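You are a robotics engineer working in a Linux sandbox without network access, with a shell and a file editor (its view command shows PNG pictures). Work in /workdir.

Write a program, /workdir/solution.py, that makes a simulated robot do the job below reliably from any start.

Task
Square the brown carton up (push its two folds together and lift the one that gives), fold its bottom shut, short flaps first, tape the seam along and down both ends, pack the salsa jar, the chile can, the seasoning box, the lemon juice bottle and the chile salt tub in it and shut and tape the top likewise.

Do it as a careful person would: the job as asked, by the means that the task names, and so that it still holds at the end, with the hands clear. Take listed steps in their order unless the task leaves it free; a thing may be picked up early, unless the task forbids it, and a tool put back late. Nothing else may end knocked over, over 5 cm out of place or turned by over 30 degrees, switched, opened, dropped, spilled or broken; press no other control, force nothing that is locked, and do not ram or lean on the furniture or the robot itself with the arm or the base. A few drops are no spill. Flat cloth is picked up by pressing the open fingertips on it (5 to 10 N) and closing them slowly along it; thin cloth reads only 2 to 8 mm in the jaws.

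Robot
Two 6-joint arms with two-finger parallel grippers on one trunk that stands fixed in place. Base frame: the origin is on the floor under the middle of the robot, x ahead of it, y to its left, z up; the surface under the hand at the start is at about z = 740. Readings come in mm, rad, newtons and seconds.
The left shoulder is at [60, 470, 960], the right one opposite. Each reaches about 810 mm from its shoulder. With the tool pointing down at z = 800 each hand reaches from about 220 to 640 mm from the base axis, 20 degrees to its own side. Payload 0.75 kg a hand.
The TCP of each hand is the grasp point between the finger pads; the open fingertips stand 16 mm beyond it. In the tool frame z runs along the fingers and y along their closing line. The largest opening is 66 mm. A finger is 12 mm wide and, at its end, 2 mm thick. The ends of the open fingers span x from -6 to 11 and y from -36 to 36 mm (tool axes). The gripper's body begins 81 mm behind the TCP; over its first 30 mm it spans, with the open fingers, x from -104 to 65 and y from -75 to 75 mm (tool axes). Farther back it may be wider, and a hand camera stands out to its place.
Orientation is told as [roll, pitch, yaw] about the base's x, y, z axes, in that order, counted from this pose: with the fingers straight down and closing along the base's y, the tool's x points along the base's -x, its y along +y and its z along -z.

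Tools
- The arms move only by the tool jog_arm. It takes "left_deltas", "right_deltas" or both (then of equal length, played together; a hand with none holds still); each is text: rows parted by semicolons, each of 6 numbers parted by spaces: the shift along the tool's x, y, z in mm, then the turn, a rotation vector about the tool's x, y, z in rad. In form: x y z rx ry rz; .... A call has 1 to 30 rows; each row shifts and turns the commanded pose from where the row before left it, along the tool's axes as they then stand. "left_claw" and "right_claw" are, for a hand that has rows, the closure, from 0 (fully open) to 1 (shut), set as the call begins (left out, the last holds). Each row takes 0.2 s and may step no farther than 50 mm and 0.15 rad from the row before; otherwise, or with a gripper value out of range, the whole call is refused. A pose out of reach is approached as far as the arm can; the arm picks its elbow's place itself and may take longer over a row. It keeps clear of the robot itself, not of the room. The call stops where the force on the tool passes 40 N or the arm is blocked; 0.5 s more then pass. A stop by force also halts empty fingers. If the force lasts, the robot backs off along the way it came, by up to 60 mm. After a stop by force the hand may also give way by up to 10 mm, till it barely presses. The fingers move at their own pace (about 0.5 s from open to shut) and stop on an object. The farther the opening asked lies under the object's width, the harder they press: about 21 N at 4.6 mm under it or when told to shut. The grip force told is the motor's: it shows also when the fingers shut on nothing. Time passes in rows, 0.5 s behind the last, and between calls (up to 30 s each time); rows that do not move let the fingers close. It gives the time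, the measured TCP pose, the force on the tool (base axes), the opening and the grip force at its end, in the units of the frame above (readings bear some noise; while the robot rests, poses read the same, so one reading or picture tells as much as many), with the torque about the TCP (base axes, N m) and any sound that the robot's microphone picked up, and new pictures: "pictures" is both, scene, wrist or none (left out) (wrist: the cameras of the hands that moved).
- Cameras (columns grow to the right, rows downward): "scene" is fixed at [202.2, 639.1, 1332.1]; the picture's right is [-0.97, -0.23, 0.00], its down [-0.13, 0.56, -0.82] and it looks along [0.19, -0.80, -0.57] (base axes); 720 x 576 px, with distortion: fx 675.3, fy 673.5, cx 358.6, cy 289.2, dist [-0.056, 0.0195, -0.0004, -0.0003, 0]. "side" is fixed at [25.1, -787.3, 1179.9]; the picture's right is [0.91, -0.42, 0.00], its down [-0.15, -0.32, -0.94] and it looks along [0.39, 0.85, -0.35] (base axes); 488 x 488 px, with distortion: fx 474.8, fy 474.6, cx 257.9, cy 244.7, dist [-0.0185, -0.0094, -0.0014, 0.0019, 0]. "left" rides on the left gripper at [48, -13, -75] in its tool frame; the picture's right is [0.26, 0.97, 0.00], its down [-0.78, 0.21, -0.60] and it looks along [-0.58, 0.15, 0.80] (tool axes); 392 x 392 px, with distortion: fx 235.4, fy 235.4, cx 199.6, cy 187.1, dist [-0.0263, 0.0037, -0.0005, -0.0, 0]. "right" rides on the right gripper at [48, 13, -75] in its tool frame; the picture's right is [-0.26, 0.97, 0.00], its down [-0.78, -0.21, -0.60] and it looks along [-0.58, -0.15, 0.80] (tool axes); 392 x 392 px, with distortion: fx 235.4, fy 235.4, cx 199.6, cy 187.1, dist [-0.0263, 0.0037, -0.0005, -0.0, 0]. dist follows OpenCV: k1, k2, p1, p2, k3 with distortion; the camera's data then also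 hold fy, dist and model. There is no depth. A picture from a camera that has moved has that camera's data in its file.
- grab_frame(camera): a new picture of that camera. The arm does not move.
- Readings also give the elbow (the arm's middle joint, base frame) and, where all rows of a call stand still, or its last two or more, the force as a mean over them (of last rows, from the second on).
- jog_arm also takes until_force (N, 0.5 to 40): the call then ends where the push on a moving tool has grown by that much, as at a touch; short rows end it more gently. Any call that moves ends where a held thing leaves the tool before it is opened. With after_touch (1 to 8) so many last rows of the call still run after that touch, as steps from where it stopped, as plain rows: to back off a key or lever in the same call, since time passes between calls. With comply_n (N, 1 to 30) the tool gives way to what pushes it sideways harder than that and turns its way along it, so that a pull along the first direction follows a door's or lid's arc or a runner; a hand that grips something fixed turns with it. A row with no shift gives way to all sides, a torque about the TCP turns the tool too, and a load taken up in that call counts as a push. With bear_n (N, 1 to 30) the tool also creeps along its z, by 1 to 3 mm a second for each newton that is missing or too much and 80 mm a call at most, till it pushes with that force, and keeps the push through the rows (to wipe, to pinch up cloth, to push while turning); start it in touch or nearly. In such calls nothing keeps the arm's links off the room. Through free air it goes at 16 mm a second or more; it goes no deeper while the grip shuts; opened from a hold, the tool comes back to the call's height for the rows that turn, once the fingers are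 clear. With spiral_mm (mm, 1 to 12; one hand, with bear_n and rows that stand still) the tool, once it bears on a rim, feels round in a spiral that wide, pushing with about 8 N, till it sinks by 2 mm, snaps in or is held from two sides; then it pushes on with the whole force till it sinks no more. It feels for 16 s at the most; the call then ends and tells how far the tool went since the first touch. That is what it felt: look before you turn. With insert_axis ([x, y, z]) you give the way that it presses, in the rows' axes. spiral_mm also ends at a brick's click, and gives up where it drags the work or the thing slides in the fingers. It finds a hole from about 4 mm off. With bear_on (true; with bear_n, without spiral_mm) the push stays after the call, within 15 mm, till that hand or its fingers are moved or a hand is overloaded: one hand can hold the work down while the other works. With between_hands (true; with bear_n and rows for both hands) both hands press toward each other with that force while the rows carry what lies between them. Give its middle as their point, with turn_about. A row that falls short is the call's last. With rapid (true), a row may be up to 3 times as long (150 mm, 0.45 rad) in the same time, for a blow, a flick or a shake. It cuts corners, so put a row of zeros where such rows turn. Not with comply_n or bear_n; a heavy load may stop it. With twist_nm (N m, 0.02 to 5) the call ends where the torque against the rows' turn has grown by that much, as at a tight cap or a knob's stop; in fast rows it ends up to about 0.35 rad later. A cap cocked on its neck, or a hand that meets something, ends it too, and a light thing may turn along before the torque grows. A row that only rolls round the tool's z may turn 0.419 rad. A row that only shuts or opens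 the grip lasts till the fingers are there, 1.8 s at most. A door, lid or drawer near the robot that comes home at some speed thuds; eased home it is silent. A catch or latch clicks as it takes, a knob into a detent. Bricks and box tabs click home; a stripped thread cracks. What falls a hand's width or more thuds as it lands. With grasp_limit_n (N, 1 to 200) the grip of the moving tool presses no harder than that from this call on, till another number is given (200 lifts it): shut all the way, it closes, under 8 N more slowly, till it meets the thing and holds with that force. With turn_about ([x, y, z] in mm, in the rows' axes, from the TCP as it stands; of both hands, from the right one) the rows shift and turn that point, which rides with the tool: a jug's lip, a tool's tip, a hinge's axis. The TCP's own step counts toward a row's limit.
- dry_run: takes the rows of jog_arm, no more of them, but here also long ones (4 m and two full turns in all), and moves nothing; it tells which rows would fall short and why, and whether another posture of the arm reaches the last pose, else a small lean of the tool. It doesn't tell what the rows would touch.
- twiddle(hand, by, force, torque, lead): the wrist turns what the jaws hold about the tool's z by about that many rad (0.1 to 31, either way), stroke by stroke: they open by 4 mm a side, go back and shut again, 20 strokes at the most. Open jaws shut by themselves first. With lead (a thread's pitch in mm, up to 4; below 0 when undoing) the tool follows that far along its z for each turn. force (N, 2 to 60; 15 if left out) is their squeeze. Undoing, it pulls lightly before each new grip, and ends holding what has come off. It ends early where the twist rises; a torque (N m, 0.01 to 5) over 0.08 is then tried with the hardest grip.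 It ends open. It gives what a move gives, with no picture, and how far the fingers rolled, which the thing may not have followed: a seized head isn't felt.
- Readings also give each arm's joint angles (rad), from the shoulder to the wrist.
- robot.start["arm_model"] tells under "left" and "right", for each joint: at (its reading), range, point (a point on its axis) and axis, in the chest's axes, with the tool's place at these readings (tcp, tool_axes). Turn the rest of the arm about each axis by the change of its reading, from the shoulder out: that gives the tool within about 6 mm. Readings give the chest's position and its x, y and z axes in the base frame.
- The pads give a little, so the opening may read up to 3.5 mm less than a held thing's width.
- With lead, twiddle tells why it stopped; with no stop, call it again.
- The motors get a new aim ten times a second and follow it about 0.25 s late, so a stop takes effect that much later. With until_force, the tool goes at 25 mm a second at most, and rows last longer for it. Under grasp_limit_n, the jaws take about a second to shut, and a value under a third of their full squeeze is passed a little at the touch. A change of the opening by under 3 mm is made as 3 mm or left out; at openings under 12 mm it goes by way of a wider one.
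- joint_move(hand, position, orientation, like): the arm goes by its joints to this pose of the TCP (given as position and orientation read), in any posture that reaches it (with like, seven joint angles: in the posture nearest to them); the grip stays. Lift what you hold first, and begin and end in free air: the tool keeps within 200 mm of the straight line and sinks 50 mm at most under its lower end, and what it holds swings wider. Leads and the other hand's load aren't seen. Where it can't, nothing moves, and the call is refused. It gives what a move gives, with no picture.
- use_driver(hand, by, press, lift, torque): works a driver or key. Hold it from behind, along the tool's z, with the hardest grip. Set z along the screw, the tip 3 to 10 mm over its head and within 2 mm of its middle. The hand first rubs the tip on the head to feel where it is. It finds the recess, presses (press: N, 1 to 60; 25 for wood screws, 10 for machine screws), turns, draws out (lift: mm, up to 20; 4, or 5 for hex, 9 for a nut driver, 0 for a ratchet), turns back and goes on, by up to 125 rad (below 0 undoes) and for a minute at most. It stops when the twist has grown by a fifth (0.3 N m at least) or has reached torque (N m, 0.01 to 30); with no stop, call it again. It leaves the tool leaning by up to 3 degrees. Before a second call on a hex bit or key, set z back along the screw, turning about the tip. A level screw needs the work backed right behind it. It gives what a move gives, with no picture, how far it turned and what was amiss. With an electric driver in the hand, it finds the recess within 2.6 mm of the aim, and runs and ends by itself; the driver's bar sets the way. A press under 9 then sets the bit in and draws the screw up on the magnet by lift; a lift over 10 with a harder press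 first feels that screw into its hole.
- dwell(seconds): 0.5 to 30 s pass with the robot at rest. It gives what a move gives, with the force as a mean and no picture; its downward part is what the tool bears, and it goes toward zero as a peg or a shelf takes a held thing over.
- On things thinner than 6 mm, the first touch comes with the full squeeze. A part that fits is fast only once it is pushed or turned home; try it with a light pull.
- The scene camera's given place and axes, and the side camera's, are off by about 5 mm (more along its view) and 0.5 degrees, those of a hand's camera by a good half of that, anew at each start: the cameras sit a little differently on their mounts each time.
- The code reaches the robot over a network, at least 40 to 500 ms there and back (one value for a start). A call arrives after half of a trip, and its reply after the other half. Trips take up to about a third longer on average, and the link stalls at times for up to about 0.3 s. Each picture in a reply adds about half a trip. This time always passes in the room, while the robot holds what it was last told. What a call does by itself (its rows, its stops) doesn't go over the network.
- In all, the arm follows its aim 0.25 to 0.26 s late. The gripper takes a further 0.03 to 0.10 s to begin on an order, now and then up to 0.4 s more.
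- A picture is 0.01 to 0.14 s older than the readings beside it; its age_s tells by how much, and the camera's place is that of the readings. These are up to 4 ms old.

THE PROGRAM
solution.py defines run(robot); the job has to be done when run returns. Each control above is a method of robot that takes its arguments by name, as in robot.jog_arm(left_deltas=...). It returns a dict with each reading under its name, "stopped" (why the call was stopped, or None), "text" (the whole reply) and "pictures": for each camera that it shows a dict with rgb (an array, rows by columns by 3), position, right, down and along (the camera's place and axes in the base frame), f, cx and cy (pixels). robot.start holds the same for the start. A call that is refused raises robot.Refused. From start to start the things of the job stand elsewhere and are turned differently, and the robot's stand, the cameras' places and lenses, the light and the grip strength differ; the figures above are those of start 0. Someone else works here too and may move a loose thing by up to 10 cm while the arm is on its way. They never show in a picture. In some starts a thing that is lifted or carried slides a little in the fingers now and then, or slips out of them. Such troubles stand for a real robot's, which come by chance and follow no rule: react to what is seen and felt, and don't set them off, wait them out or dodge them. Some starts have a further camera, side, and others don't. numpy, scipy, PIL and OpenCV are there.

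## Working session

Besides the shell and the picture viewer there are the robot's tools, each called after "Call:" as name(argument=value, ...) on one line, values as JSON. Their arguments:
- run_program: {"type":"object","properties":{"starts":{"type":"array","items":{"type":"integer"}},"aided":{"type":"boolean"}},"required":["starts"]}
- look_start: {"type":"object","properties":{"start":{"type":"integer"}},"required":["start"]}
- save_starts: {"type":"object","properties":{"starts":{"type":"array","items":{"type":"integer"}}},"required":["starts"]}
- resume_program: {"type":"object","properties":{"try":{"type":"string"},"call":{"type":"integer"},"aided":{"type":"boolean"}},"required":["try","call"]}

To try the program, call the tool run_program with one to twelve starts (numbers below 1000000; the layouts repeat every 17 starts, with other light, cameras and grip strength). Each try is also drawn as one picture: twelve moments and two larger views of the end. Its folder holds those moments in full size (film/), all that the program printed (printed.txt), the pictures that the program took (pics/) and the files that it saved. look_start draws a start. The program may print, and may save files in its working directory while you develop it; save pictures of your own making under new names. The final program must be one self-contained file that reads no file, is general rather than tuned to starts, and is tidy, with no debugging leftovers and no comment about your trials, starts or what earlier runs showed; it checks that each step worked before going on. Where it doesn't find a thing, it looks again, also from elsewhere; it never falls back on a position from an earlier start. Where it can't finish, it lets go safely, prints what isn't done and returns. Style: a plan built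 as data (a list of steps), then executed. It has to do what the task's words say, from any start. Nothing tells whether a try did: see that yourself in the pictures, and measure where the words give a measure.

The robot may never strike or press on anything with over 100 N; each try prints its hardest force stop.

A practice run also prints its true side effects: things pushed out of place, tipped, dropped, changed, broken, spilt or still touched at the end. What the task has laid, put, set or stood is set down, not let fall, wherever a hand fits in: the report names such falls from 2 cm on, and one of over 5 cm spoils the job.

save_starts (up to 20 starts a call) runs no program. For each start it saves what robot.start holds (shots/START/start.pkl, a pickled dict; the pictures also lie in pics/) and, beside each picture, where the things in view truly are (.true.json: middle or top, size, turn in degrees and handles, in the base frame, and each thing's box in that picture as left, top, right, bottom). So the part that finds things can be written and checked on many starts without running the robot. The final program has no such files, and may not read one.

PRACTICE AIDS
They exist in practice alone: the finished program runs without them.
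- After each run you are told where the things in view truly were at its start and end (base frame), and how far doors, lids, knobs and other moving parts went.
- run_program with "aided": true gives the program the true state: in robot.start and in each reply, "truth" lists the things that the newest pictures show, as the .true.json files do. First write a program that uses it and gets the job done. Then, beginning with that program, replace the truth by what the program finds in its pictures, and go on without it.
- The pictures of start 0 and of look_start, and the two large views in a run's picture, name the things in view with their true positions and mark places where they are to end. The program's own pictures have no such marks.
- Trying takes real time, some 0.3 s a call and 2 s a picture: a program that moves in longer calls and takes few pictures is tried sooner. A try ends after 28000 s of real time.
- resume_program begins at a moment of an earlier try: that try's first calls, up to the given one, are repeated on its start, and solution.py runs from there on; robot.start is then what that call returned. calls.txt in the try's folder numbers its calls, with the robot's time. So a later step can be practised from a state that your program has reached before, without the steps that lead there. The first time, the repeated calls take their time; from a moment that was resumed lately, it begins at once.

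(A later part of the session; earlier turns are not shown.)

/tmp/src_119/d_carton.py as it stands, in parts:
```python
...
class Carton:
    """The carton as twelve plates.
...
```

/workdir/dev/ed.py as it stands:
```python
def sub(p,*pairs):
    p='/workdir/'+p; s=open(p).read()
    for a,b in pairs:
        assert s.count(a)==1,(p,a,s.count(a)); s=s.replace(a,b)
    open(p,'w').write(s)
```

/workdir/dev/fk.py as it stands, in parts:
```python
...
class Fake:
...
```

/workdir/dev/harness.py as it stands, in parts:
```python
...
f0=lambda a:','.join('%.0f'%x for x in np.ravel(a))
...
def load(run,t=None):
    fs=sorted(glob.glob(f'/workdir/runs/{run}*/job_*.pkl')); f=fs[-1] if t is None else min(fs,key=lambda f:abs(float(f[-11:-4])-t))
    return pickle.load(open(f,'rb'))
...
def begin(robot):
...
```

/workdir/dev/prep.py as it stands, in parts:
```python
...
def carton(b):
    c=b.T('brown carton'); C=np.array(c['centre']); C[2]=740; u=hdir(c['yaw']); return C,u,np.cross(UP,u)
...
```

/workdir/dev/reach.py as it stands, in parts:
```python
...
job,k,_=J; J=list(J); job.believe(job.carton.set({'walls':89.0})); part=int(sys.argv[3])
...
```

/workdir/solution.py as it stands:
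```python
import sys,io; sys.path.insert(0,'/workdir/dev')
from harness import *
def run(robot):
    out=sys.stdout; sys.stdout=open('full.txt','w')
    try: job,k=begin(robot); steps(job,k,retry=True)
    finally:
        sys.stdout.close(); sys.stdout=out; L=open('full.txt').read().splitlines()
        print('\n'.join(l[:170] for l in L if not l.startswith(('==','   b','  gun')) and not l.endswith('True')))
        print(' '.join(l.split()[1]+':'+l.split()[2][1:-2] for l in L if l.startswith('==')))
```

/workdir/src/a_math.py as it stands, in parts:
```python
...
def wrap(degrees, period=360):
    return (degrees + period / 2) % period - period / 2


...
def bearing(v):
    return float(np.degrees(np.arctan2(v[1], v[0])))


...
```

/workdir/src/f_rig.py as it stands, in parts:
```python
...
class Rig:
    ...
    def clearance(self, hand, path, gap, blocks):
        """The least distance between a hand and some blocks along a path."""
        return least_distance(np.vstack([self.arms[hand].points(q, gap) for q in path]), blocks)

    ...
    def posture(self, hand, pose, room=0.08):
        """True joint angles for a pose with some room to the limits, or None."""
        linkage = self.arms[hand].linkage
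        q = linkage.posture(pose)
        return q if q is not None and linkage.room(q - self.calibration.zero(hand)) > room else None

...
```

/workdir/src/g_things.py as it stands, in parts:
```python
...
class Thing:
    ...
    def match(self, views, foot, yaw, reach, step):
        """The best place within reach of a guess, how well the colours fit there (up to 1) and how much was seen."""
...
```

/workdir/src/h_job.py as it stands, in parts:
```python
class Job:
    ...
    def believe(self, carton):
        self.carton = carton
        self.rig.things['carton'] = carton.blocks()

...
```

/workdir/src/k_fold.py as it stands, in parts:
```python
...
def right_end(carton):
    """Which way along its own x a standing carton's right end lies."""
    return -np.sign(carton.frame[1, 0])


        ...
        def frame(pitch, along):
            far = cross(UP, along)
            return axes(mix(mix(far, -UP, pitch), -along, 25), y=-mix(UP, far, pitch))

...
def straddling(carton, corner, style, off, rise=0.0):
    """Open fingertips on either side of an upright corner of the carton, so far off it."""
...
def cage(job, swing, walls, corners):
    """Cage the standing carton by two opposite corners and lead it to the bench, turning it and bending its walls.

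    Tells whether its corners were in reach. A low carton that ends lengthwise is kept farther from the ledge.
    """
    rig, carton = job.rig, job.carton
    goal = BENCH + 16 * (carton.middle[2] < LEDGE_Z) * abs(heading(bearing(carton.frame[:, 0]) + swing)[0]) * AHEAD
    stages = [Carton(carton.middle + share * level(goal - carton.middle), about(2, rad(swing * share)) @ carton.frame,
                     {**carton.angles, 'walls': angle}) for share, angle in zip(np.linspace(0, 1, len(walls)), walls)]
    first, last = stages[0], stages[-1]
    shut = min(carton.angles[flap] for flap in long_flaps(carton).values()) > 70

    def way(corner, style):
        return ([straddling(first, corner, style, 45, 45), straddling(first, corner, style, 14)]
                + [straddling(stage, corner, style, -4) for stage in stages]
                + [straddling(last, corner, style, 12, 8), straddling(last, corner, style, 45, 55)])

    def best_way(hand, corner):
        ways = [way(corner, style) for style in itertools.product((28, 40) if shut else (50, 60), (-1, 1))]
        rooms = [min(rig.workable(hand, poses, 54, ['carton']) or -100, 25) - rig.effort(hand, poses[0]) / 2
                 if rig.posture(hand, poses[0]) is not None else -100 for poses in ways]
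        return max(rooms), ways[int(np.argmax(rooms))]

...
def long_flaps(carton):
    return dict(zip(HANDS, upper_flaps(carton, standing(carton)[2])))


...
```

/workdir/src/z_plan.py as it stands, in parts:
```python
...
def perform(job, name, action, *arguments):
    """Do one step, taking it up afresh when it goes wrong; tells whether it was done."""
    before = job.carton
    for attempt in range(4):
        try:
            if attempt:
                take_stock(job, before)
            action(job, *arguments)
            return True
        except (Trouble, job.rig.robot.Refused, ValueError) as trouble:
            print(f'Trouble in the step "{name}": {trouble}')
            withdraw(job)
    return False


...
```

View /tmp/m.png

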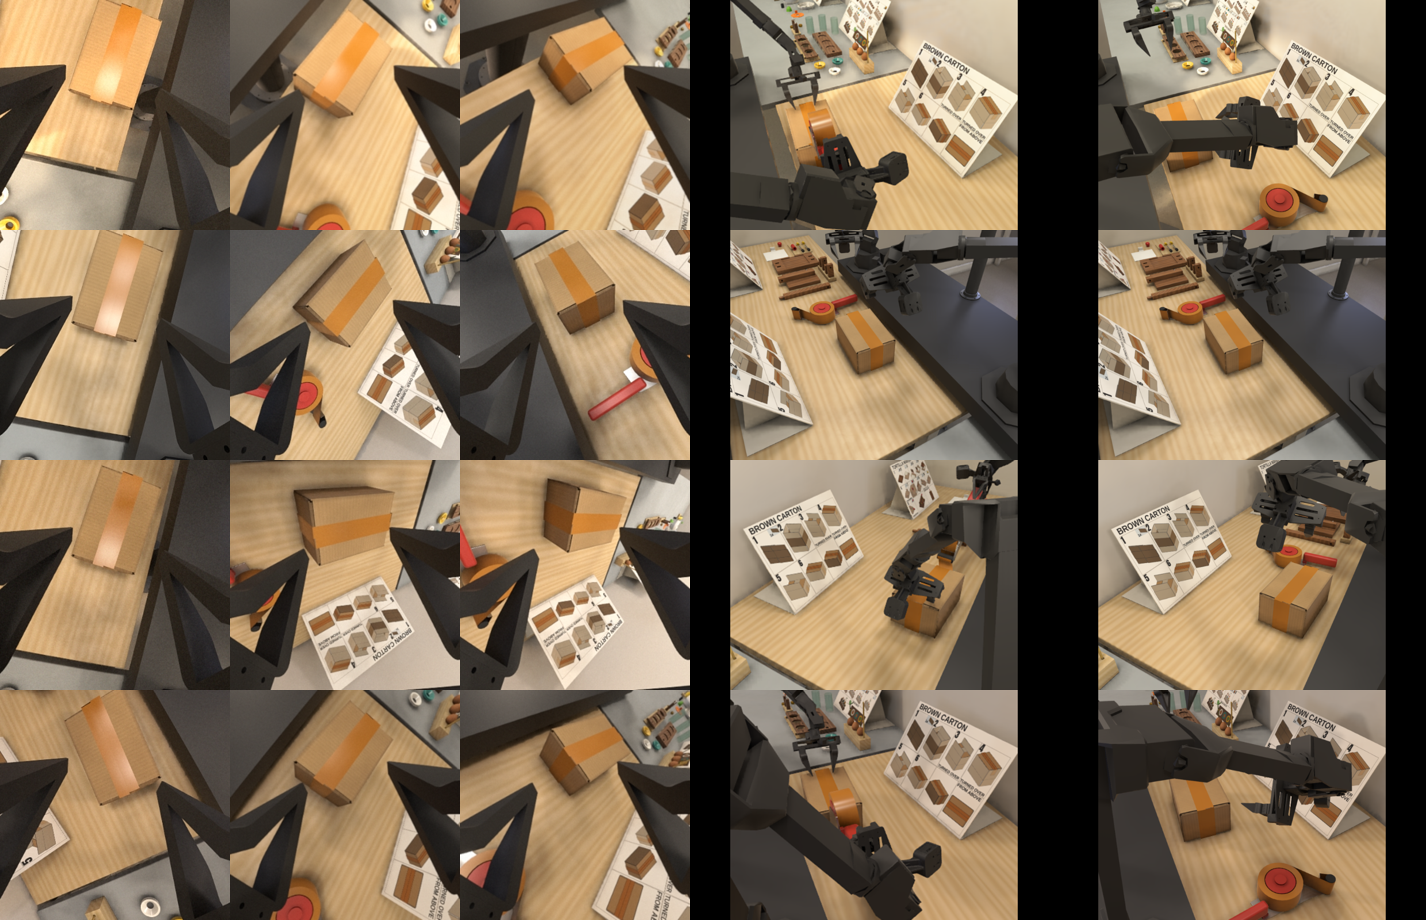

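```bash
cd /workdir && ls -ld --time-style=full-iso runs/12[2-5]* | awk '{print $7,$9}'; cat src/m_turn.py; sed -n 1,58p src/k_fold.py; python3 - <<'E'
import glob,re,math
for f in sorted(glob.glob('/workdir/runs/1[12]*/full.txt')):
    o=[]
    for l in open(f):
        m=re.match(r'== (\d+) .* C (-?\d+),(-?\d+),(\d+) y(-?\d+)',l)
        if m and 7<=int(m[1])<=26:
            x,y=int(m[2]),int(m[5]); o.append(f"{m[1]}:{x+(73 if x<300 else -73)*abs(math.sin(math.radians(y))):.0f}")
    if len(o)>8: print(f[14:25],' '.join(o))
E
```

```text
03:19:13.130394010 runs/122_start1
03:37:19.886439848 runs/123_start1
03:58:55.090494477 runs/124_start1
04:35:31.894587135 runs/125_start18
04:35:18.138586555 runs/125_start19
04:40:29.446599685 runs/125_start20
04:40:27.050599584 runs/125_start21
def clasping(point, along, roll, off):
    """A grip on the carton's short walls: the right fingertips are a pivot, the left ones have rolled it so far."""
    far = cross(UP, along)
    return {'left': tip_at(point - (109 + off) * along, axes(along, x=-mix(far, -UP, roll))),
            'right': tip_at(point + (110 + off) * along, leaning(-along, 66, -far))}


def turn_over(job):
    """Clasp the empty carton between both hands, roll it half a turn and set it down on its bottom."""
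    rig, right = job.rig, heading(-90)
    goal = BENCH + (TABLE_Z + 57.0) * UP
    for attempt in range(3):
        centre(job)
        carton, (middle, along, _) = job.carton, standing(job.carton)
        first, last = middle - 34 * UP, goal + 34 * UP
        squeeze = {hand: -5.0 * SIDE[hand] * along for hand in HANDS}
        rig.travel(clasping(first + 45 * UP, along, 0, 32), claw={'left': 40, 'right': 0})
        rig.go(clasping(first, along, 0, 12), step=14)
        rig.settle(*HANDS, within=2.5)
        rig.go(clasping(first, along, 0, -7), step=5, push=squeeze)
        way = [clasping(level(first + (last - first) * k / 6) + 890 * UP, unit(along + (right - along) * k / 6), 30 * k, -7) for k in range(7)]
        rig.go(*way, clasping(last + 14 * UP, right, 180, -7), step=12, swing=0.1, push=squeeze)
        rig.go(clasping(last - 4 * UP, right, 180, -7), step=5, push=squeeze)
        rig.go(clasping(last, right, 180, 16), clasping(last + 70 * UP, right, 180, 40), step=14)
        job.believe(Carton(goal, turn(np.pi * right) @ about(2, rad(-90 - bearing(along))) @ carton.frame, carton.angles))
        job.observe(dict.fromkeys(FLAPS[4:], (-12, 12)))
        if job.carton.frame[2, 1] > 0.9:
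            return
    raise Trouble('the carton could not be turned over')
BENCH = np.array([312.0, 0.0, 0.0])


def standing(carton):
    """The middle of a standing carton, and the ways along its seam to the right and across it to the far side."""
    along = unit(level(carton.frame[:, 0]))
    along = along * -np.sign(along[1])
    return carton.middle, along, cross(UP, along)


def right_end(carton):
    """Which way along its own x a standing carton's right end lies."""
    return -np.sign(carton.frame[1, 0])


def upper_flap(carton, toward):
    """The name of the flap at the upper end of the wall that faces some way."""
    wall = WALLS[int(np.argmax(carton.plates()[1][:4, :, 2] @ toward))]
    return f"{wall} {'top' if carton.frame[2, 1] > 0 else 'bottom'}"


def upper_flaps(carton, way):
    return [upper_flap(carton, side * way) for side in (-1, 1)]


def stand_up(job):
    """Take the lying carton by its upper bottom flap and stand it on its top flaps."""
    rig, arm = job.rig, job.arms['right']
    for attempt in range(3):
        _, along, far = front_wall(job.carton)
        pinch, walls = job.carton.plates()[0][2] - 93 * far, job.carton.angles['walls']
        goal = Carton(np.array([305.0, -40.0, TABLE_Z + 123.5]), axes(AHEAD, x=heading(-90)), job.carton.angles)
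        end = goal.plates()[0][2] + 93 * UP

        def frame(pitch, along):
            far = cross(UP, along)
            return axes(mix(mix(far, -UP, pitch), -along, 25), y=-mix(UP, far, pitch))

        first, last = frame(25, along), frame(90, heading(-90))
        lifted, top = pinch + 90 * far + 90 * UP, level(end) + 1025 * UP
        rig.travel({'left': rest_pose('left'), 'right': backed(tip_at(pinch, first), 62)}, claw={'right': 66}, within=3)
        rig.go({'right': tip_at(pinch, first)}, step=15)
        rig.claw({'right': 0}, rows=2)
        if arm.gap > 1.0:
            rig.go({'right': tip_at(lifted, first)}, {'right': tip_at(level(lifted + top) / 2 + 1025 * UP, frame(55, heading(-90)))},
                   {'right': tip_at(top, last)}, {'right': tip_at(end + 14 * UP, last)}, step=16, swing=0.08)
            rig.go({'right': tip_at(end - 2 * UP, last)}, step=5)
            job.believe(goal)
        rig.claw({'right': 50})
        rig.go({'right': backed(arm.target, 65)}, step=20)
        job.observe({'walls': (walls - 15, walls + 15)})
        if job.carton.frame[2, 1] < -0.9:
            return
    raise Trouble('the carton could not be stood up')


def straddling(carton, corner, style, off, rise=0.0):
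    """Open fingertips on either side of an upright corner of the carton, so far off it."""
121_start13 7:318 8:311 9:313 10:306 11:308 12:314 13:316 14:310 15:309 16:309 17:309 18:309 19:309 20:309 21:309 22:295 23:298 24:298 25:316 26:316
121_start14 7:314 8:310 9:312 10:304 11:306 12:311 13:313 14:313 15:312 16:312 17:312 18:312 19:312 20:312 21:312 22:297 23:297 24:297 25:311
121_start15 7:315 8:310 9:309 10:302 11:303 12:313 13:314 14:316 15:316 16:316 17:316 18:316 19:316 20:316 21:316 22:304 23:304 24:304 25:310 26:310
121_start16 7:314 8:309 9:310 10:305 11:307 12:312 13:319 14:313 15:314 16:314 17:314 18:314 19:314 20:314 21:314 22:298 23:298 24:298 25:312 26:313
125_start18 7:324 8:319 9:320 10:312 11:317 12:319 13:322 14:319 15:319 16:319 17:319 18:319 19:319 20:319 21:319 22:303 23:303 24:304 25:322 26:323
125_start19 7:312 8:312 9:312 10:310 11:310 12:317 13:319 14:322 15:322 16:322 17:322 18:322 19:322 20:322 21:322 22:304 23:304 24:304 25:317 26:317
125_start20 7:313 8:308 9:309 10:298 11:301 12:310 13:312 14:309 15:308 16:308 17:308 18:308 19:308 20:308 21:308 22:293 23:293 24:312 25:312 26:312
125_start21 7:315 8:309 9:310 10:303 11:311 12:313 13:315 14:313 15:311 16:311 17:311 18:311 19:311 20:311 21:311 22:294 23:294 24:294 25:313 26:313
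```

```bash
cd /workdir && cat > /tmp/e.py <<'E'
exec(open('/workdir/dev/ed.py').read())
sub('src/k_fold.py',("    shut = min(carton.angles[flap] for flap in long_flaps(carton).values()) > 70\n","    folded = min(carton.angles[flap] for flap in long_flaps(carton).values()) > 30\n"),("(28, 40) if shut else (50, 60)","(28, 40) if folded else (50, 60)"))
sub('src/z_plan.py',("except (Trouble, job.rig.robot.Refused, ValueError) as trouble:","except Exception as trouble:"))
E
python3 /tmp/e.py; cat dev/reach.py | head -20; cat > /tmp/t5.py <<'E'
exec(open('/workdir/dev/fk.py').read())
for run,t in (('125_start18',734),('125_start21',884)):
    o=run
    for dx in (0,-6,-12,-20):
        J=load(run,t); job,k=begin(Fake(int(run[-2:]),J)); c=job.carton; job.believe(Carton(c.middle+dx*AHEAD,c.frame,c.angles)); least=[99]
        play=job.rig.play
        def p(paths,*a,**k):
            for h,path in paths.items(): least.append(job.rig.clearance(h,path,54,[LEDGE]))
            return play(paths,*a,**k)
        job.rig.play=p
        ok=cage(job,wrap(-90-bearing(right_end(c)*c.frame[:,0])),[c.angles['walls']]*7,list(itertools.product((-1,1),repeat=2))); o+=f' | x{c.middle[0]+dx:.0f} {ok} ledge {min(least):.0f}'
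    print(o)
E
timeout 200 python3 /tmp/t5.py; python3 dev/build.py; wc solution.py; python3 -m pyflakes solution.py 2>&1 | head; python3 - <<'E'
import ast,re
s=open('/workdir/solution.py').read(); t=ast.parse(s)
names=[n.name for n in ast.walk(t) if isinstance(n,(ast.FunctionDef,ast.ClassDef))]+[x.id for n in t.body if isinstance(n,ast.Assign) for tg in n.targets for x in ast.walk(tg) if isinstance(x,ast.Name)]
print('unused:',[n for n in set(names) if len(re.findall(r'\b'+n+r'\b',s))<2]); top=[n.name for n in t.body if isinstance(n,(ast.FunctionDef,ast.ClassDef))]; print('twice:',{n for n in top if top.count(n)>1})
print('longest line',max(map(len,s.splitlines())),'| comments',[l for l in s.splitlines() if '#' in l],'| io',re.findall(r'open\(|pickle|truth|\.save|imread|imwrite',s))
E
sed -n 1,16p solution.py
```

```text
"""every step from the corners of centre()'s tolerance: python3 dev/reach.py RUN TIME PART"""
src=open('/workdir/dev/try.py').read(); exec(src[:src.index('solution.run')].replace('import solution','solution=types.SimpleNamespace()'))
import itertools
job,k,_=J; J=list(J); job.believe(job.carton.set({'walls':89.0})); part=int(sys.argv[3])
for t in B.groceries(): g=job.groceries[t.name]; g.squeeze=t.squeeze
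for i in range(k,max(eval(sys.argv[4]))+1):
    name,fn,*a=B.PLAN[i]; job.rig.robot=None; blob=pickle.dumps(job); o=''
    corners=[c for c in itertools.product((-21,21),(-49,49),(-7.9,7.9)) if (c[0]>0)==part] if i in eval(sys.argv[4]) else []
    for dx,dy,dw in corners+[(0,0,0)]:
        job=J[0]=pickle.loads(blob); job.rig.robot=Proxy(Fake(n,J)); c=job.carton
        job.believe(c.changed({'x':312+dx-c.middle[0],'y':dy-c.middle[1],'yaw':wrap(-90+dw-bearing(c.frame[:,0]),180)}))
        try: fn(job,*a)
        except Exception as e: o+=f"\n    {dx},{dy},{dw} {where()[-110:]} {e}"
    print(i,name,o,flush=True)
125_start18 | x289 True ledge 9 | x283 True ledge 2 | x277 True ledge 4 | x269 True ledge -0
125_start21 | x290 True ledge 6 | x284 True ledge 11 | x278 True ledge 6 | x270 True ledge 2
  2567  16472 130612 solution.py
python3.13: No module named pyflakes
unused: []
twice: set()
longest line 166 | comments [] | io []
import contextlib
import itertools
import re

import cv2
import numpy as np
from scipy.optimize import minimize
from scipy.spatial.transform import Rotation

UP = np.array([0.0, 0.0, 1.0])
AHEAD = np.array([1.0, 0.0, 0.0])
HANDS = ('left', 'right')
SIDE = {'left': -1, 'right': 1}
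OTHER = {'left': 'right', 'right': 'left'}
TOOL_AT_REST = np.diag([-1.0, 1.0, -1.0])
```

```bash
cd /workdir && cat > /tmp/t5.py <<'E'
exec(open('/workdir/dev/fk.py').read())
J=load('125_start21',884); job,k=begin(Fake(21,J)); c0=job.carton; rig=job.rig
for x in (290,278):
    c=Carton(c0.middle+(x-c0.middle[0])*AHEAD,c0.frame,c0.angles)
    for corner in np.array(list(itertools.product((-1,1),repeat=2))):
        p=straddling(c,corner,(0,1),0)[0]
        if p[0]>x: continue
        h='left' if p[1]>0 else 'right'; o=f'x{x} {h}:'
        for style in itertools.product((10,18,28,40,50,60),(-1,1)):
            poses=[straddling(c,corner,style,45,45),straddling(c,corner,style,14),straddling(c,corner,style,-4)]
            cl=[rig.clearance(h,[rig.posture(h,q,0.02)],54,[LEDGE]) if rig.posture(h,q,0.02) is not None else -99 for q in poses]
            o+=f' {style[0]}{"-+"[style[1]>0]}:{f0(cl)}'
        print(o)
E
timeout 200 python3 /tmp/t5.py; cat src/o_shut.py
```

```text
x290 right: 10-:32,15,26 10+:32,15,26 18-:32,12,21 18+:32,12,21 28-:31,7,15 28+:31,7,15 40-:30,-4,-4 40+:30,2,6 50-:15,-22,-22 50+:29,-9,-9 60-:-11,-24,-24 60+:18,-23,-23
x290 left: 10-:37,24,34 10+:37,24,34 18-:36,20,29 18+:36,20,29 28-:36,14,22 28+:36,14,22 40-:35,-4,-4 40+:35,6,9 50-:15,-22,-22 50+:34,-9,-9 60-:-11,-24,-24 60+:18,-22,-16
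x278 right: 10-:32,7,17 10+:32,7,17 18-:31,4,13 18+:31,4,13 28-:30,-0,8 28+:30,-0,8 40-:29,-4,-4 40+:29,-3,2 50-:15,-22,-22 50+:28,-9,-9 60-:-11,-24,-24 60+:18,-23,-23
x278 left: 10-:33,15,24 10+:33,15,24 18-:32,11,20 18+:32,11,20 28-:31,6,14 28+:31,6,14 40-:30,-4,-4 40+:30,2,6 50-:15,-22,-22 50+:30,-9,-9 60-:-11,-24,-24 60+:18,-23,-22
def fold_short_top_flaps(job):
    """Fold the spread short flaps in, down to the groceries; they spring half way back."""
    rig = job.rig
    for attempt in range(3):
        centre(job)
        carton = job.carton
        flaps = upper_flaps(carton, standing(carton)[1])
        way = [(-78, 28), (-45, 34), (-15, 53), (25, 50), (42, 33), (50, 8), (50, -3), (50, -3), (50, 8), (40, 100)]
        rig.travel(tucking(carton, -85, 75, 32, 0), claw=dict.fromkeys(HANDS, 0), within=4)
        rig.go(*[tucking(carton, *point, 32, 0) for point in way], step=11)
        job.believe(carton.set(dict.fromkeys(flaps, 38.0)))
        job.observe(dict.fromkeys(flaps, (-50, 90)))
        if min(job.carton.angles[flap] for flap in flaps) > 22:
            return
    raise Trouble('the short top flaps do not stay folded')


def forking(carton, inward, height, across, roll, gap=66.0, finger=-1):
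    """Both hands astride the far long flap, the outer finger rolled up by so many degrees over the inner one.

    The inner (-1) or outer (1) fingertips lie so far inside the short walls, over their hinges and inside the far wall.
    """
    middle, along, far = standing(carton)
    station = {}
    for hand, side in SIDE.items():
        flat = leaning(-side * along, 55, UP)
        frame = axes(flat[:, 2], x=mix(flat[:, 0], -far, roll))
        point = middle + side * (105 - inward) * along + (49 + height) * UP + (70 - across) * far
        station[hand] = tip_at(point, frame, finger * (gap / 2 + 1) * np.sign(frame[:, 1] @ far))
    return station


def fork_far_flap(job):
    """Hold each short flap down with one finger while the other finger folds the far long flap over it."""
    rig = job.rig
    for attempt in range(3):
        centre(job)
        carton, flaps = job.carton, long_flaps(job.carton)
        shorts, far = upper_flaps(carton, standing(carton)[1]), standing(carton)[2]
        rig.travel(forking(carton, 5, 82, 51, 8), claw=dict.fromkeys(HANDS, 66), within=2.5)
        rig.go(forking(carton, 20, 42, 51, 8), forking(carton, 30, 22, 51, 8), step=12)
        for roll, gap in ((12, 66), (38, 66), (58, 66), (63, 55), (66, 45), (67, 35)):
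            rig.go(forking(carton, 34, 1, 52, roll, gap), step=7, claw=dict.fromkeys(HANDS, gap), push=dict.fromkeys(HANDS, -7.0 * UP))
        for angle, roll, gap in ((58, 48, 45), (61, 30, 55), (70, 12, 55), (81, 8, 55), (90, 5, 55), (90, 5, 55)):
            rig.go(forking(carton, 50, 7 + 47 * np.cos(rad(angle)), 47 * np.sin(rad(angle)), roll, gap, 1), step=7,
                   claw=dict.fromkeys(HANDS, gap), push=dict.fromkeys(HANDS, -6.0 * mix(far, UP, angle)))
        rig.go(forking(carton, 45, 48, 30, 5, 55, 1), forking(carton, 20, 105, 20, 5, 55, 1), step=12)
        job.believe(carton.set({**dict.fromkeys(shorts, 86.0), flaps['right']: 44.0}))
        job.observe({**dict.fromkeys(shorts, (30, 92)), **dict.fromkeys(flaps.values(), (-12, 70))})
        if job.carton.angles[flaps['right']] > 33:
            return
    raise Trouble('the far top flap could not be folded over the short ones')
```

```bash
cd /workdir && timeout 60 python3 -c "import solution; print(len(solution.PLAN), 'steps')" && cp solution.py dev/built_v1.py
```

```text
28 steps
```

Call:
run_program(starts=[34,42,46,48])

```text
start 34: the program ran to its end; ended at 659 s after 395 calls; force stops 0; side effects: kit salsa is still touched; kit chiles is still touched; kit mix is still touched; kit juice is still touched; picture: runs/126_start34/film.png
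truly, at the start (base frame, mm): brown carton middle [344.0, -85.0, 742.0], turned -122.0 degrees; salsa jar middle [342.0, 190.0, 778.0], turned 100.0 degrees; brown carton inside top [304.0, -60.0, 813.0], turned -122.0 degrees; chile can middle [251.0, 164.0, 770.0], turned -148.0 degrees; seasoning box middle [386.0, 105.0, 779.0], turned 142.0 degrees; lemon juice bottle middle [493.0, 44.0, 782.0], turned 34.0 degrees; chile salt tub middle [582.0, -267.0, 781.0], turned -111.0 degrees; brown carton left bottom flap middle [290.0, -11.0, 748.0], turned to 0.0 degrees (shut 90.0, open 0.0); brown carton left wall middle [363.0, -55.0, 748.0], turned to 2.0 degrees (shut 90.0, open 0.0); brown carton front bottom flap middle [269.0, -38.0, 742.0], turned to 0.0 degrees (shut 90.0, open 0.0); brown carton left top flap middle [435.0, -100.0, 748.0], turned to 0.0 degrees (shut 90.0, open 0.0); brown carton front top flap middle [420.0, -132.0, 742.0], turned to 0.0 degrees (shut 90.0, open 0.0); brown carton back wall middle [271.0, -204.0, 751.0], turned to 178.0 degrees (shut 90.0, open 0.0); brown carton back top flap middle [346.0, -251.0, 751.0], turned to 0.0 degrees (shut 90.0, open 0.0); brown carton right wall middle [252.0, -234.0, 744.0], turned to 2.0 degrees (shut 90.0, open 0.0); brown carton back bottom flap middle [195.0, -157.0, 751.0], turned to 0.0 degrees (shut 90.0, open 0.0)
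truly, at the end (base frame, mm): brown carton middle [246.0, 15.0, 864.0], turned -103.0 degrees; salsa jar middle [105.0, 299.0, 871.0], turned 131.0 degrees; brown carton inside top [316.0, -1.0, 911.0], turned -103.0 degrees; chile can middle [104.0, 195.0, 863.0], turned -179.0 degrees; seasoning box middle [16.0, 193.0, 872.0], turned 112.0 degrees; lemon juice bottle middle [-76.0, 198.0, 875.0], turned -146.0 degrees; chile salt tub middle [582.0, -267.0, 781.0], turned -111.0 degrees; brown carton right bottom flap middle [300.0, -72.0, 920.0], turned to 79.9 degrees (shut 90.0, open 0.0); brown carton right wall middle [292.0, -106.0, 864.0], turned to 89.1 degrees (shut 90.0, open 0.0); brown carton left bottom flap middle [332.0, 68.0, 918.0], turned to 82.2 degrees (shut 90.0, open 0.0); brown carton left wall middle [341.0, 102.0, 864.0], turned to 89.1 degrees (shut 90.0, open 0.0); red tape gun middle [356.0, -383.0, 769.0], turned 5.0 degrees; brown carton front bottom flap middle [253.0, 14.0, 952.0], turned to 11.7 degrees (shut 90.0, open 0.0); brown carton back bottom flap middle [379.0, -18.0, 952.0], turned to 12.0 degrees (shut 90.0, open 0.0); brown carton right top flap middle [291.0, -106.0, 779.0], turned to 0.0 degrees (shut 90.0, open 0.0); white pit collar middle [441.0, 430.0, 749.0], turned -90.0 degrees
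truly, parts that move: brown carton left bottom flap turns from 90 (shut) to 0 (open) degrees: 0 at the start, 0 to 161.6 on the way, 82.2 at the end; brown carton left wall turns from 90 (shut) to 0 (open) degrees: 2 at the start, 2 to 135 on the way, 89.1 at the end; brown carton front bottom flap turns from 90 (shut) to 0 (open) degrees: 0 at the start, 0 to 26.7 on the way, 11.7 at the end; brown carton left top flap turns from 90 (shut) to 0 (open) degrees: 0 at the start, 0 to 0.5 on the way, 0.3 at the end; brown carton front top flap turns from 90 (shut) to 0 (open) degrees: 0 at the start, -0.1 to 0 on the way, 0 at the end; brown carton back wall turns from 90 (shut) to 0 (open) degrees: 178 at the start, 45 to 178 on the way, 90.9 at the end; brown carton back top flap turns from 90 (shut) to 0 (open) degrees: 0 at the start, -0.1 to 1.6 on the way, -0.1 at the end; brown carton right wall turns from 90 (shut) to 0 (open) degrees: 2 at the start, 2 to 135 on the way, 89.1 at the end
Trouble in the step "start the long bottom flaps": the long flaps could not be started
Trouble in the step "start the long bottom flaps": the long flaps could not be started
Trouble in the step "start the long bottom flaps": the long flaps could not be started
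Trouble in the step "start the long bottom flaps": the long flaps could not be started
Not done: start the long bottom flaps; fold the long bottom flaps; tape half of the bottom; turn the carton round; tape the other half of the bottom; turn the carton over; spread the top flaps; pack the salsa jar; pack the chile can; pack the seasoning box; pack the lemon juice bottle; pack the chile salt tub; fold the short top flaps; fold the far top flap over them; fold the long top flaps; tape half of the top; turn the carton round; tape the other half of the top; put the tape gun back

start 42: the program ran to its end; ended at 1145 s after 601 calls; force stops 0; side effects: none; picture: runs/126_start42/film.png
truly, at the start (base frame, mm): brown carton middle [331.0, -124.0, 742.0], turned -75.0 degrees; salsa jar middle [337.0, 125.0, 778.0], turned 111.0 degrees; brown carton inside top [286.0, -136.0, 813.0], turned -75.0 degrees; chile can middle [503.0, 139.0, 770.0], turned -70.0 degrees; seasoning box middle [467.0, 63.0, 779.0], turned 13.0 degrees; lemon juice bottle middle [550.0, -254.0, 782.0], turned -1.0 degrees; chile salt tub middle [576.0, -130.0, 781.0], turned 99.0 degrees; brown carton left top flap middle [404.0, -68.0, 748.0], turned to 0.0 degrees (shut 90.0, open 0.0); brown carton left wall middle [322.0, -90.0, 748.0], turned to 2.0 degrees (shut 90.0, open 0.0); brown carton front top flap middle [417.0, -101.0, 742.0], turned to 0.0 degrees (shut 90.0, open 0.0); brown carton left bottom flap middle [240.0, -112.0, 748.0], turned to 0.0 degrees (shut 90.0, open 0.0); brown carton back bottom flap middle [282.0, -282.0, 751.0], turned to 0.0 degrees (shut 90.0, open 0.0); brown carton back wall middle [368.0, -259.0, 751.0], turned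 to 178.0 degrees (shut 90.0, open 0.0); brown carton front bottom flap middle [246.0, -147.0, 742.0], turned to 0.0 degrees (shut 90.0, open 0.0); brown carton right bottom flap middle [295.0, -315.0, 744.0], turned to -0.0 degrees (shut 90.0, open 0.0); brown carton right wall middle [377.0, -293.0, 744.0], turned to 2.0 degrees (shut 90.0, open 0.0)
truly, at the end (base frame, mm): brown carton middle [378.0, -2.0, 795.0], turned -95.0 degrees; salsa jar middle [276.0, 55.0, 785.0], turned 56.0 degrees; brown carton inside top [307.0, 4.0, 748.0], turned -95.0 degrees; chile can middle [262.0, -35.0, 777.0], turned 73.0 degrees; seasoning box middle [328.0, 3.0, 782.0], turned 175.0 degrees; lemon juice bottle middle [350.0, 58.0, 789.0], turned -37.0 degrees; chile salt tub middle [343.0, -56.0, 788.0], turned 43.0 degrees; brown carton right top flap middle [300.0, -67.0, 844.0], turned to 90.0 degrees (shut 90.0, open 0.0); brown carton left top flap middle [313.0, 75.0, 844.0], turned to 90.0 degrees (shut 90.0, open 0.0); brown carton right wall middle [297.0, -103.0, 795.0], turned to 89.6 degrees (shut 90.0, open 0.0); brown carton left wall middle [315.0, 110.0, 795.0], turned to 89.6 degrees (shut 90.0, open 0.0); red tape gun middle [411.0, -435.0, 769.0], turned 5.0 degrees; yellow pit collar middle [441.0, 465.0, 749.0], turned -90.0 degrees; white pit collar middle [491.0, 380.0, 749.0], turned -90.0 degrees; brown carton back top flap middle [270.0, 6.0, 848.0], turned to 90.3 degrees (shut 90.0, open 0.0); brown carton front top flap middle [343.0, 1.0, 848.0], turned to 90.3 degrees (shut 90.0, open 0.0)
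truly, parts that move: brown carton left top flap turns from 90 (shut) to 0 (open) degrees: 0 at the start, -48.8 to 97.3 on the way, 90 at the end; brown carton left wall turns from 90 (shut) to 0 (open) degrees: 2 at the start, 2 to 135 on the way, 89.6 at the end; brown carton front top flap turns from 90 (shut) to 0 (open) degrees: 0 at the start, -0.4 to 90.3 on the way, 90.3 at the end; brown carton left bottom flap turns from 90 (shut) to 0 (open) degrees: 0 at the start, 0 to 161 on the way, 89.7 at the end; brown carton back bottom flap turns from 90 (shut) to 0 (open) degrees: 0 at the start, -11.1 to 90.3 on the way, 90 at the end; brown carton back wall turns from 90 (shut) to 0 (open) degrees: 178 at the start, 45 to 178 on the way, 90.4 at the end; brown carton front bottom flap turns from 90 (shut) to 0 (open) degrees: 0 at the start, 0 to 90.3 on the way, 90 at the end; brown carton right bottom flap turns from 90 (shut) to 0 (open) degrees: -0 at the start, -0 to 154.9 on the way, 89.7 at the end
The carton is packed, shut and taped.

start 46: the program ran to its end; ended at 947 s after 560 calls; force stops 0; side effects: none; picture: runs/126_start46/film.png
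truly, at the start (base frame, mm): brown carton middle [277.0, 48.0, 742.0], turned -80.0 degrees; salsa jar middle [212.0, 237.0, 778.0], turned -2.0 degrees; brown carton inside top [230.0, 40.0, 813.0], turned -80.0 degrees; chile can middle [450.0, 189.0, 770.0], turned 10.0 degrees; seasoning box middle [498.0, 93.0, 779.0], turned -68.0 degrees; lemon juice bottle middle [499.0, -65.0, 782.0], turned 57.0 degrees; chile salt tub middle [524.0, -219.0, 781.0], turned -91.0 degrees; pressing plate middle [396.0, -707.0, 762.0], turned -90.0 degrees; tall press post middle [230.0, -727.0, 790.0], turned -90.0 degrees; tall press post middle [230.0, -631.0, 790.0], turned -90.0 degrees; short press post middle [230.0, -679.0, 778.0], turned -90.0 degrees; short press post middle [230.0, -775.0, 778.0], turned -90.0 degrees; press lever middle [399.0, -563.0, 751.0], turned -90.0 degrees; post holder middle [230.0, -703.0, 750.0], turned -90.0 degrees; brown carton left wall middle [271.0, 83.0, 748.0], turned to 2.0 degrees (shut 90.0, open 0.0); brown carton left top flap middle [354.0, 98.0, 748.0], turned to 0.0 degrees (shut 90.0, open 0.0)
truly, at the end (base frame, mm): brown carton middle [385.0, -3.0, 795.0], turned -94.0 degrees; salsa jar middle [272.0, -41.0, 785.0], turned -95.0 degrees; brown carton inside top [313.0, 2.0, 748.0], turned -94.0 degrees; chile can middle [283.0, 48.0, 777.0], turned -74.0 degrees; seasoning box middle [339.0, -3.0, 782.0], turned 175.0 degrees; lemon juice bottle middle [345.0, -54.0, 789.0], turned -37.0 degrees; chile salt tub middle [357.0, 54.0, 788.0], turned -145.0 degrees; red tape gun middle [362.0, -330.0, 769.0], turned 6.0 degrees; brown carton right top flap middle [308.0, -69.0, 844.0], turned to 90.0 degrees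 (shut 90.0, open 0.0); brown carton left top flap middle [318.0, 73.0, 844.0], turned to 90.0 degrees (shut 90.0, open 0.0); brown carton right wall middle [305.0, -105.0, 795.0], turned to 89.7 degrees (shut 90.0, open 0.0); brown carton left wall middle [321.0, 109.0, 795.0], turned to 89.7 degrees (shut 90.0, open 0.0); white pit collar middle [441.0, 480.0, 749.0], turned -90.0 degrees; bamboo stake middle [592.0, 420.0, 852.0], turned -90.0 degrees; brown carton back top flap middle [277.0, 4.0, 848.0], turned to 90.3 degrees (shut 90.0, open 0.0); brown carton front top flap middle [349.0, 0.0, 848.0], turned to 90.3 degrees (shut 90.0, open 0.0)
truly, parts that move: brown carton left wall turns from 90 (shut) to 0 (open) degrees: 2 at the start, 2 to 135 on the way, 89.7 at the end; brown carton left top flap turns from 90 (shut) to 0 (open) degrees: 0 at the start, -49.6 to 97.8 on the way, 90 at the end; brown carton right wall turns from 90 (shut) to 0 (open) degrees: 2 at the start, 2 to 135 on the way, 89.7 at the end; brown carton right bottom flap turns from 90 (shut) to 0 (open) degrees: -0 at the start, -0 to 160.8 on the way, 89.8 at the end; brown carton back wall turns from 90 (shut) to 0 (open) degrees: 178 at the start, 45 to 178 on the way, 90.3 at the end; brown carton back bottom flap turns from 90 (shut) to 0 (open) degrees: 0 at the start, -14 to 90.3 on the way, 90 at the end; brown carton right top flap turns from 90 (shut) to 0 (open) degrees: -0 at the start, -49.5 to 97.7 on the way, 90 at the end; brown carton left bottom flap turns from 90 (shut) to 0 (open) degrees: 0 at the start, 0 to 161.5 on the way, 89.7 at the end
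The carton is packed, shut and taped.

start 48: the program ran to its end; ended at 1084 s after 622 calls; force stops 0; side effects: none; picture: runs/126_start48/film.png
truly, at the start (base frame, mm): brown carton middle [353.0, -3.0, 742.0], turned -94.0 degrees; salsa jar middle [268.0, 252.0, 778.0], turned 36.0 degrees; brown carton inside top [306.0, 0.0, 813.0], turned -94.0 degrees; chile can middle [548.0, 206.0, 770.0], turned -91.0 degrees; seasoning box middle [560.0, 72.0, 779.0], turned 2.0 degrees; lemon juice bottle middle [546.0, -39.0, 782.0], turned 98.0 degrees; chile salt tub middle [576.0, -148.0, 781.0], turned 159.0 degrees; brown carton back wall middle [342.0, -143.0, 751.0], turned to 178.0 degrees (shut 90.0, open 0.0); brown carton back bottom flap middle [254.0, -136.0, 751.0], turned to 0.0 degrees (shut 90.0, open 0.0); brown carton right wall middle [339.0, -178.0, 744.0], turned to 2.0 degrees (shut 90.0, open 0.0); brown carton right bottom flap middle [255.0, -171.0, 744.0], turned to -0.0 degrees (shut 90.0, open 0.0); brown carton back top flap middle [431.0, -149.0, 751.0], turned to 0.0 degrees (shut 90.0, open 0.0); brown carton right top flap middle [424.0, -184.0, 744.0], turned to -0.0 degrees (shut 90.0, open 0.0); brown carton left wall middle [355.0, 32.0, 748.0], turned to 2.0 degrees (shut 90.0, open 0.0); brown carton left top flap middle [440.0, 25.0, 748.0], turned to 0.0 degrees (shut 90.0, open 0.0); brown carton left bottom flap middle [271.0, 38.0, 748.0], turned to 0.0 degrees (shut 90.0, open 0.0)
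truly, at the end (base frame, mm): brown carton middle [387.0, -4.0, 795.0], turned -92.0 degrees; salsa jar middle [278.0, -45.0, 785.0], turned -86.0 degrees; chile can middle [278.0, 44.0, 777.0], turned 138.0 degrees; seasoning box middle [341.0, -6.0, 782.0], turned -2.0 degrees; lemon juice bottle middle [349.0, -63.0, 789.0], turned 16.0 degrees; chile salt tub middle [357.0, 54.0, 788.0], turned 117.0 degrees; red tape gun middle [408.0, -331.0, 769.0], turned 5.0 degrees; brown carton right top flap middle [312.0, -75.0, 844.0], turned to 90.0 degrees (shut 90.0, open 0.0); brown carton left top flap middle [319.0, 67.0, 844.0], turned to 90.0 degrees (shut 90.0, open 0.0); brown carton right wall middle [312.0, -111.0, 795.0], turned to 87.5 degrees (shut 90.0, open 0.0); brown carton left wall middle [318.0, 102.0, 795.0], turned to 87.5 degrees (shut 90.0, open 0.0); brown carton back top flap middle [279.0, -6.0, 848.0], turned to 90.3 degrees (shut 90.0, open 0.0); brown carton front top flap middle [352.0, -2.0, 848.0], turned to 90.3 degrees (shut 90.0, open 0.0); tall press post middle [280.0, -631.0, 790.0], turned -90.0 degrees; white pit collar middle [491.0, 480.0, 749.0], turned -90.0 degrees; brown carton left bottom flap middle [319.0, 67.0, 745.0], turned to 89.7 degrees (shut 90.0, open 0.0)
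truly, parts that move: brown carton back wall turns from 90 (shut) to 0 (open) degrees: 178 at the start, 45 to 178 on the way, 92.5 at the end; brown carton back bottom flap turns from 90 (shut) to 0 (open) degrees: 0 at the start, -15.3 to 90.3 on the way, 90 at the end; brown carton right wall turns from 90 (shut) to 0 (open) degrees: 2 at the start, 2 to 135 on the way, 87.5 at the end; brown carton right bottom flap turns from 90 (shut) to 0 (open) degrees: -0 at the start, -0 to 158 on the way, 89.7 at the end; brown carton back top flap turns from 90 (shut) to 0 (open) degrees: 0 at the start, -3.2 to 90.4 on the way, 90.3 at the end; brown carton right top flap turns from 90 (shut) to 0 (open) degrees: -0 at the start, -50.6 to 97.6 on the way, 90 at the end; brown carton left wall turns from 90 (shut) to 0 (open) degrees: 2 at the start, 2 to 135 on the way, 87.5 at the end; brown carton left top flap turns from 90 (shut) to 0 (open) degrees: 0 at the start, -49.6 to 97.9 on the way, 90 at the end
Trouble in the step "tape the other half of the bottom": the arm was stopped: stopped in row 12 (right hand): the held thing left the tool; the commanded pose is now the measured one
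The carton is packed, shut and taped.
```

```bash
cd /workdir; sed -n '145,273p' src/k_fold.py; awk '$2>190 && $2<300' runs/126_start34/calls.txt | awk '{printf "%s:%s:%s ",$1,$2,substr($4,1,1)}'; ls runs/126_start34/film
```

```text
def tucking(carton, inward, height, lean, gap=66.0):
    """Both hands' inner fingertips, so far inside the short walls and so high over the short flaps' hinges."""
    middle, along, far = standing(carton)
    station = {}
    for hand, side in SIDE.items():
        frame = leaning(-side * along, lean, -far)
        point = middle + side * (105 - inward) * along + (49 + height) * UP
        station[hand] = tip_at(point, frame, np.sign(frame[:, 1] @ along) * -side * (gap / 2 + 1))
    return station


def fold_short_flaps(job):
    """Push the short flaps into the empty carton and crease them against their walls, so that they stay shut."""
    rig = job.rig
    for attempt in range(3):
        true_up(job)
        centre(job)
        carton = job.carton
        flaps = upper_flaps(carton, standing(carton)[1])
        way = [(-25, 60, 35), (5, 56, 35), (25, 50, 32), (42, 33, 28), (48, 5, 25), (46, -15, 25), (42, -30, 25)]
        rig.travel(tucking(carton, -25, 105, 35), claw=dict.fromkeys(HANDS, 66), within=4)
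        rig.go(*[tucking(carton, *point) for point in way], step=10)
        for gap in (54, 42, 29):
            rig.go(tucking(carton, 42 - 0.9 * (66 - gap), -30 - 0.2 * (66 - gap), 25, gap), step=6, claw=dict.fromkeys(HANDS, gap))
        rig.go(tucking(carton, 42, -30, 25), step=8, claw=dict.fromkeys(HANDS, 66))
        rig.go(tucking(carton, 46, 5, 25), tucking(carton, 46, 100, 25), step=14)
        job.believe(carton.set({'walls': 89.0, **dict.fromkeys(flaps, 90.0)}))
        job.observe({'walls': (66, 100), **dict.fromkeys(flaps, (0, 120))})
        if min(job.carton.angles[flap] for flap in flaps) > 78:
            return
    raise Trouble('the short flaps do not stay down')


def on_long_flap(carton, hand, angle, radius, off=0.0):
    """A point on the long flap that a hand works on (the right one has the far flap), and the way along that flap."""
    middle, _, far = standing(carton)
    out = SIDE[hand] * far
    away = mix(UP, -out, angle)
    return middle + 53 * UP + 71.5 * out + radius * away + off * mix(out, UP, angle), away


def pinching(carton, hand, lean, angle, back=0.0):
    """A hand's grip on the corner of its long flap."""
    (point, away), side = on_long_flap(carton, hand, angle, 54), SIDE[hand] * standing(carton)[1]
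    return backed(tip_at(point + 74 * side, axes(mix(-away, -side, lean), x=SIDE[hand] * away)), back)


def pinch_lean(job, hand, begin):
    """A lean of the grip on a long flap that keeps the wrist well bent while the flap is rolled."""
    for room, lean in itertools.product((0.25, 0.08), (55, 48, 62, 41, 69, 75)):
        way = [pinching(job.carton, hand, lean, *at) for at in ((begin, 65), (begin, 0), (27, 0), (54, 0), (27, 0), (27, 70))]
        if job.rig.workable(hand, way, room=room):
            return lean
    raise Trouble('the long flaps are out of reach')


def long_flaps(carton):
    return dict(zip(HANDS, upper_flaps(carton, standing(carton)[2])))


def start_long_flaps(job):
    """Roll the long flaps inward by their corners, so that they keep a slant."""
    rig = job.rig
    for attempt in range(3):
        centre(job)
        carton, flaps = job.carton, long_flaps(job.carton)
        begin = {hand: min(carton.angles[flaps[hand]], 35) for hand in HANDS}
        leans = {hand: pinch_lean(job, hand, begin[hand]) for hand in HANDS}

        def grips(angle, share=1.0, back=0.0):
            return {hand: pinching(carton, hand, leans[hand], begin[hand] + (angle - begin[hand]) * share, back) for hand in HANDS}

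        rig.travel(grips(0, 0, 65), claw=dict.fromkeys(HANDS, 50), within=3)
        rig.go(grips(0, 0), step=16)
        rig.claw(dict.fromkeys(HANDS, 0), rows=2)
        rig.go(grips(54, 0.35), grips(54, 0.7), grips(54), grips(54), grips(30), step=8, swing=0.08)
        rig.claw(dict.fromkeys(HANDS, 30))
        rig.go(grips(27, 1, 70), step=16)
        job.believe(carton.set(dict.fromkeys(flaps.values(), 25.0)))
        job.observe(dict.fromkeys(flaps.values(), (-12, 60)))
        if min(job.carton.angles[flap] for flap in flaps.values()) > 16:
            return
    raise Trouble('the long flaps could not be started')


def creasing(carton, hand, angle, off=7.0):
    """A hand's shut fingertips on the outside of its long flap."""
    _, along, far = standing(carton)
    point = on_long_flap(carton, hand, angle, 55, off)[0] + 8 * SIDE[hand] * along
    return tip_at(point, leaning(-SIDE[hand] * along, 41, -far))


def fold_long_flaps(job):
    """Press both long flaps down, so that they stay half shut; if the near one stands upright, the far one goes first."""
    rig = job.rig
    for attempt in range(3):
        centre(job)
        carton, flaps, far = job.carton, long_flaps(job.carton), standing(job.carton)[2]
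        begin = {hand: carton.angles[flaps[hand]] for hand in HANDS}
        rig.travel({hand: raised(creasing(carton, hand, begin[hand], 20), 40.0) for hand in HANDS}, claw=dict.fromkeys(HANDS, 0), within=2.5)
        rig.go(*[{hand: creasing(carton, hand, begin[hand], off) for hand in HANDS} for off in (20, 7)], step=12)
        lead = 0 if begin['left'] > 15 else 101
        for angle in (-30, -10, 20, 42, 60, 76, 91)[0 if lead else 3:]:
            angles = {'left': max(angle, begin['left']), 'right': np.clip(angle + lead, begin['right'], 91)}
            rig.go({hand: creasing(carton, hand, angles[hand]) for hand in HANDS}, step=5,
                   push={hand: -9.0 * (angles[hand] > 15) * mix(SIDE[hand] * far, UP, angles[hand]) for hand in HANDS})
        rig.shift({hand: 75 * UP + 35 * SIDE[hand] * far for hand in HANDS}, step=14)
        job.believe(carton.set(dict.fromkeys(flaps.values(), 50.0)))
        job.observe(dict.fromkeys(flaps.values(), (0, 85)))
        if min(job.carton.angles[flap] for flap in flaps.values()) > 40:
            return
    raise Trouble('the long flaps do not stay folded')


def holding(carton, at, height, across=0.0):
    """The left hand's open fingertips on either side of the seam."""
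    middle, along, far = standing(carton)
    return tip_at(middle + at * along + across * far + (56 + height) * UP, leaning(along, 35, along))


def hold_shut(job):
    """Press both long flaps down with the left hand, which stays there."""
    rig, carton = job.rig, job.carton
    rig.travel({'left': holding(carton, -72, 75)}, claw={'left': 66}, within=2.5)
    rig.go({'left': holding(carton, -72, 30)}, step=12)
    rig.go({'left': holding(carton, -72, 4)}, step=6, push={'left': -16.0 * UP})
    shorts = {flap: max(carton.angles[flap], 91.0) for flap in upper_flaps(carton, standing(carton)[1])}
    job.believe(carton.set({**shorts, **dict.fromkeys(long_flaps(carton).values(), 90.0)}))
131:190.3:j 132:191.5:j 133:192.9:j 134:193.9:j 135:195.2:j 136:196.5:j 137:197.7:j 138:199.5:j 139:204.0:j 140:207.2:j 141:208.3:j 142:209.9:j 143:210.0:g 144:210.1:g 145:213.0:j 146:214.2:j 147:215.0:j 148:216.4:j 149:218.5:j 150:223.7:j 151:226.9:j 152:227.9:j 153:229.9:j 154:230.0:g 155:230.1:g 156:232.5:j 157:233.9:j 158:234.7:j 159:236.0:j 160:238.2:j 161:242.2:j 162:243.4:j 163:245.8:j 164:247.6:j 165:249.8:j 166:251.2:j 167:253.6:j 168:253.7:g 169:253.8:g 170:258.1:j 171:258.9:j 172:260.4:j 173:261.8:j 174:267.8:j 175:269.2:j 176:270.1:j 177:271.5:j 178:273.4:j 179:273.4:g 180:273.6:g 181:277.3:j 182:278.7:j 183:283.5:j 184:285.4:j 185:288.8:j 186:288.9:g 187:289.0:g 188:292.2:j 189:297.4:j 190:298.6:j 191:299.9:j 00_0s.png
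01_46s.png
02_71s.png
03_101s.png
04_127s.png
05_181s.png
06_227s.png
07_321s.png
08_378s.png
09_513s.png
10_581s.png
11_659s.png
```

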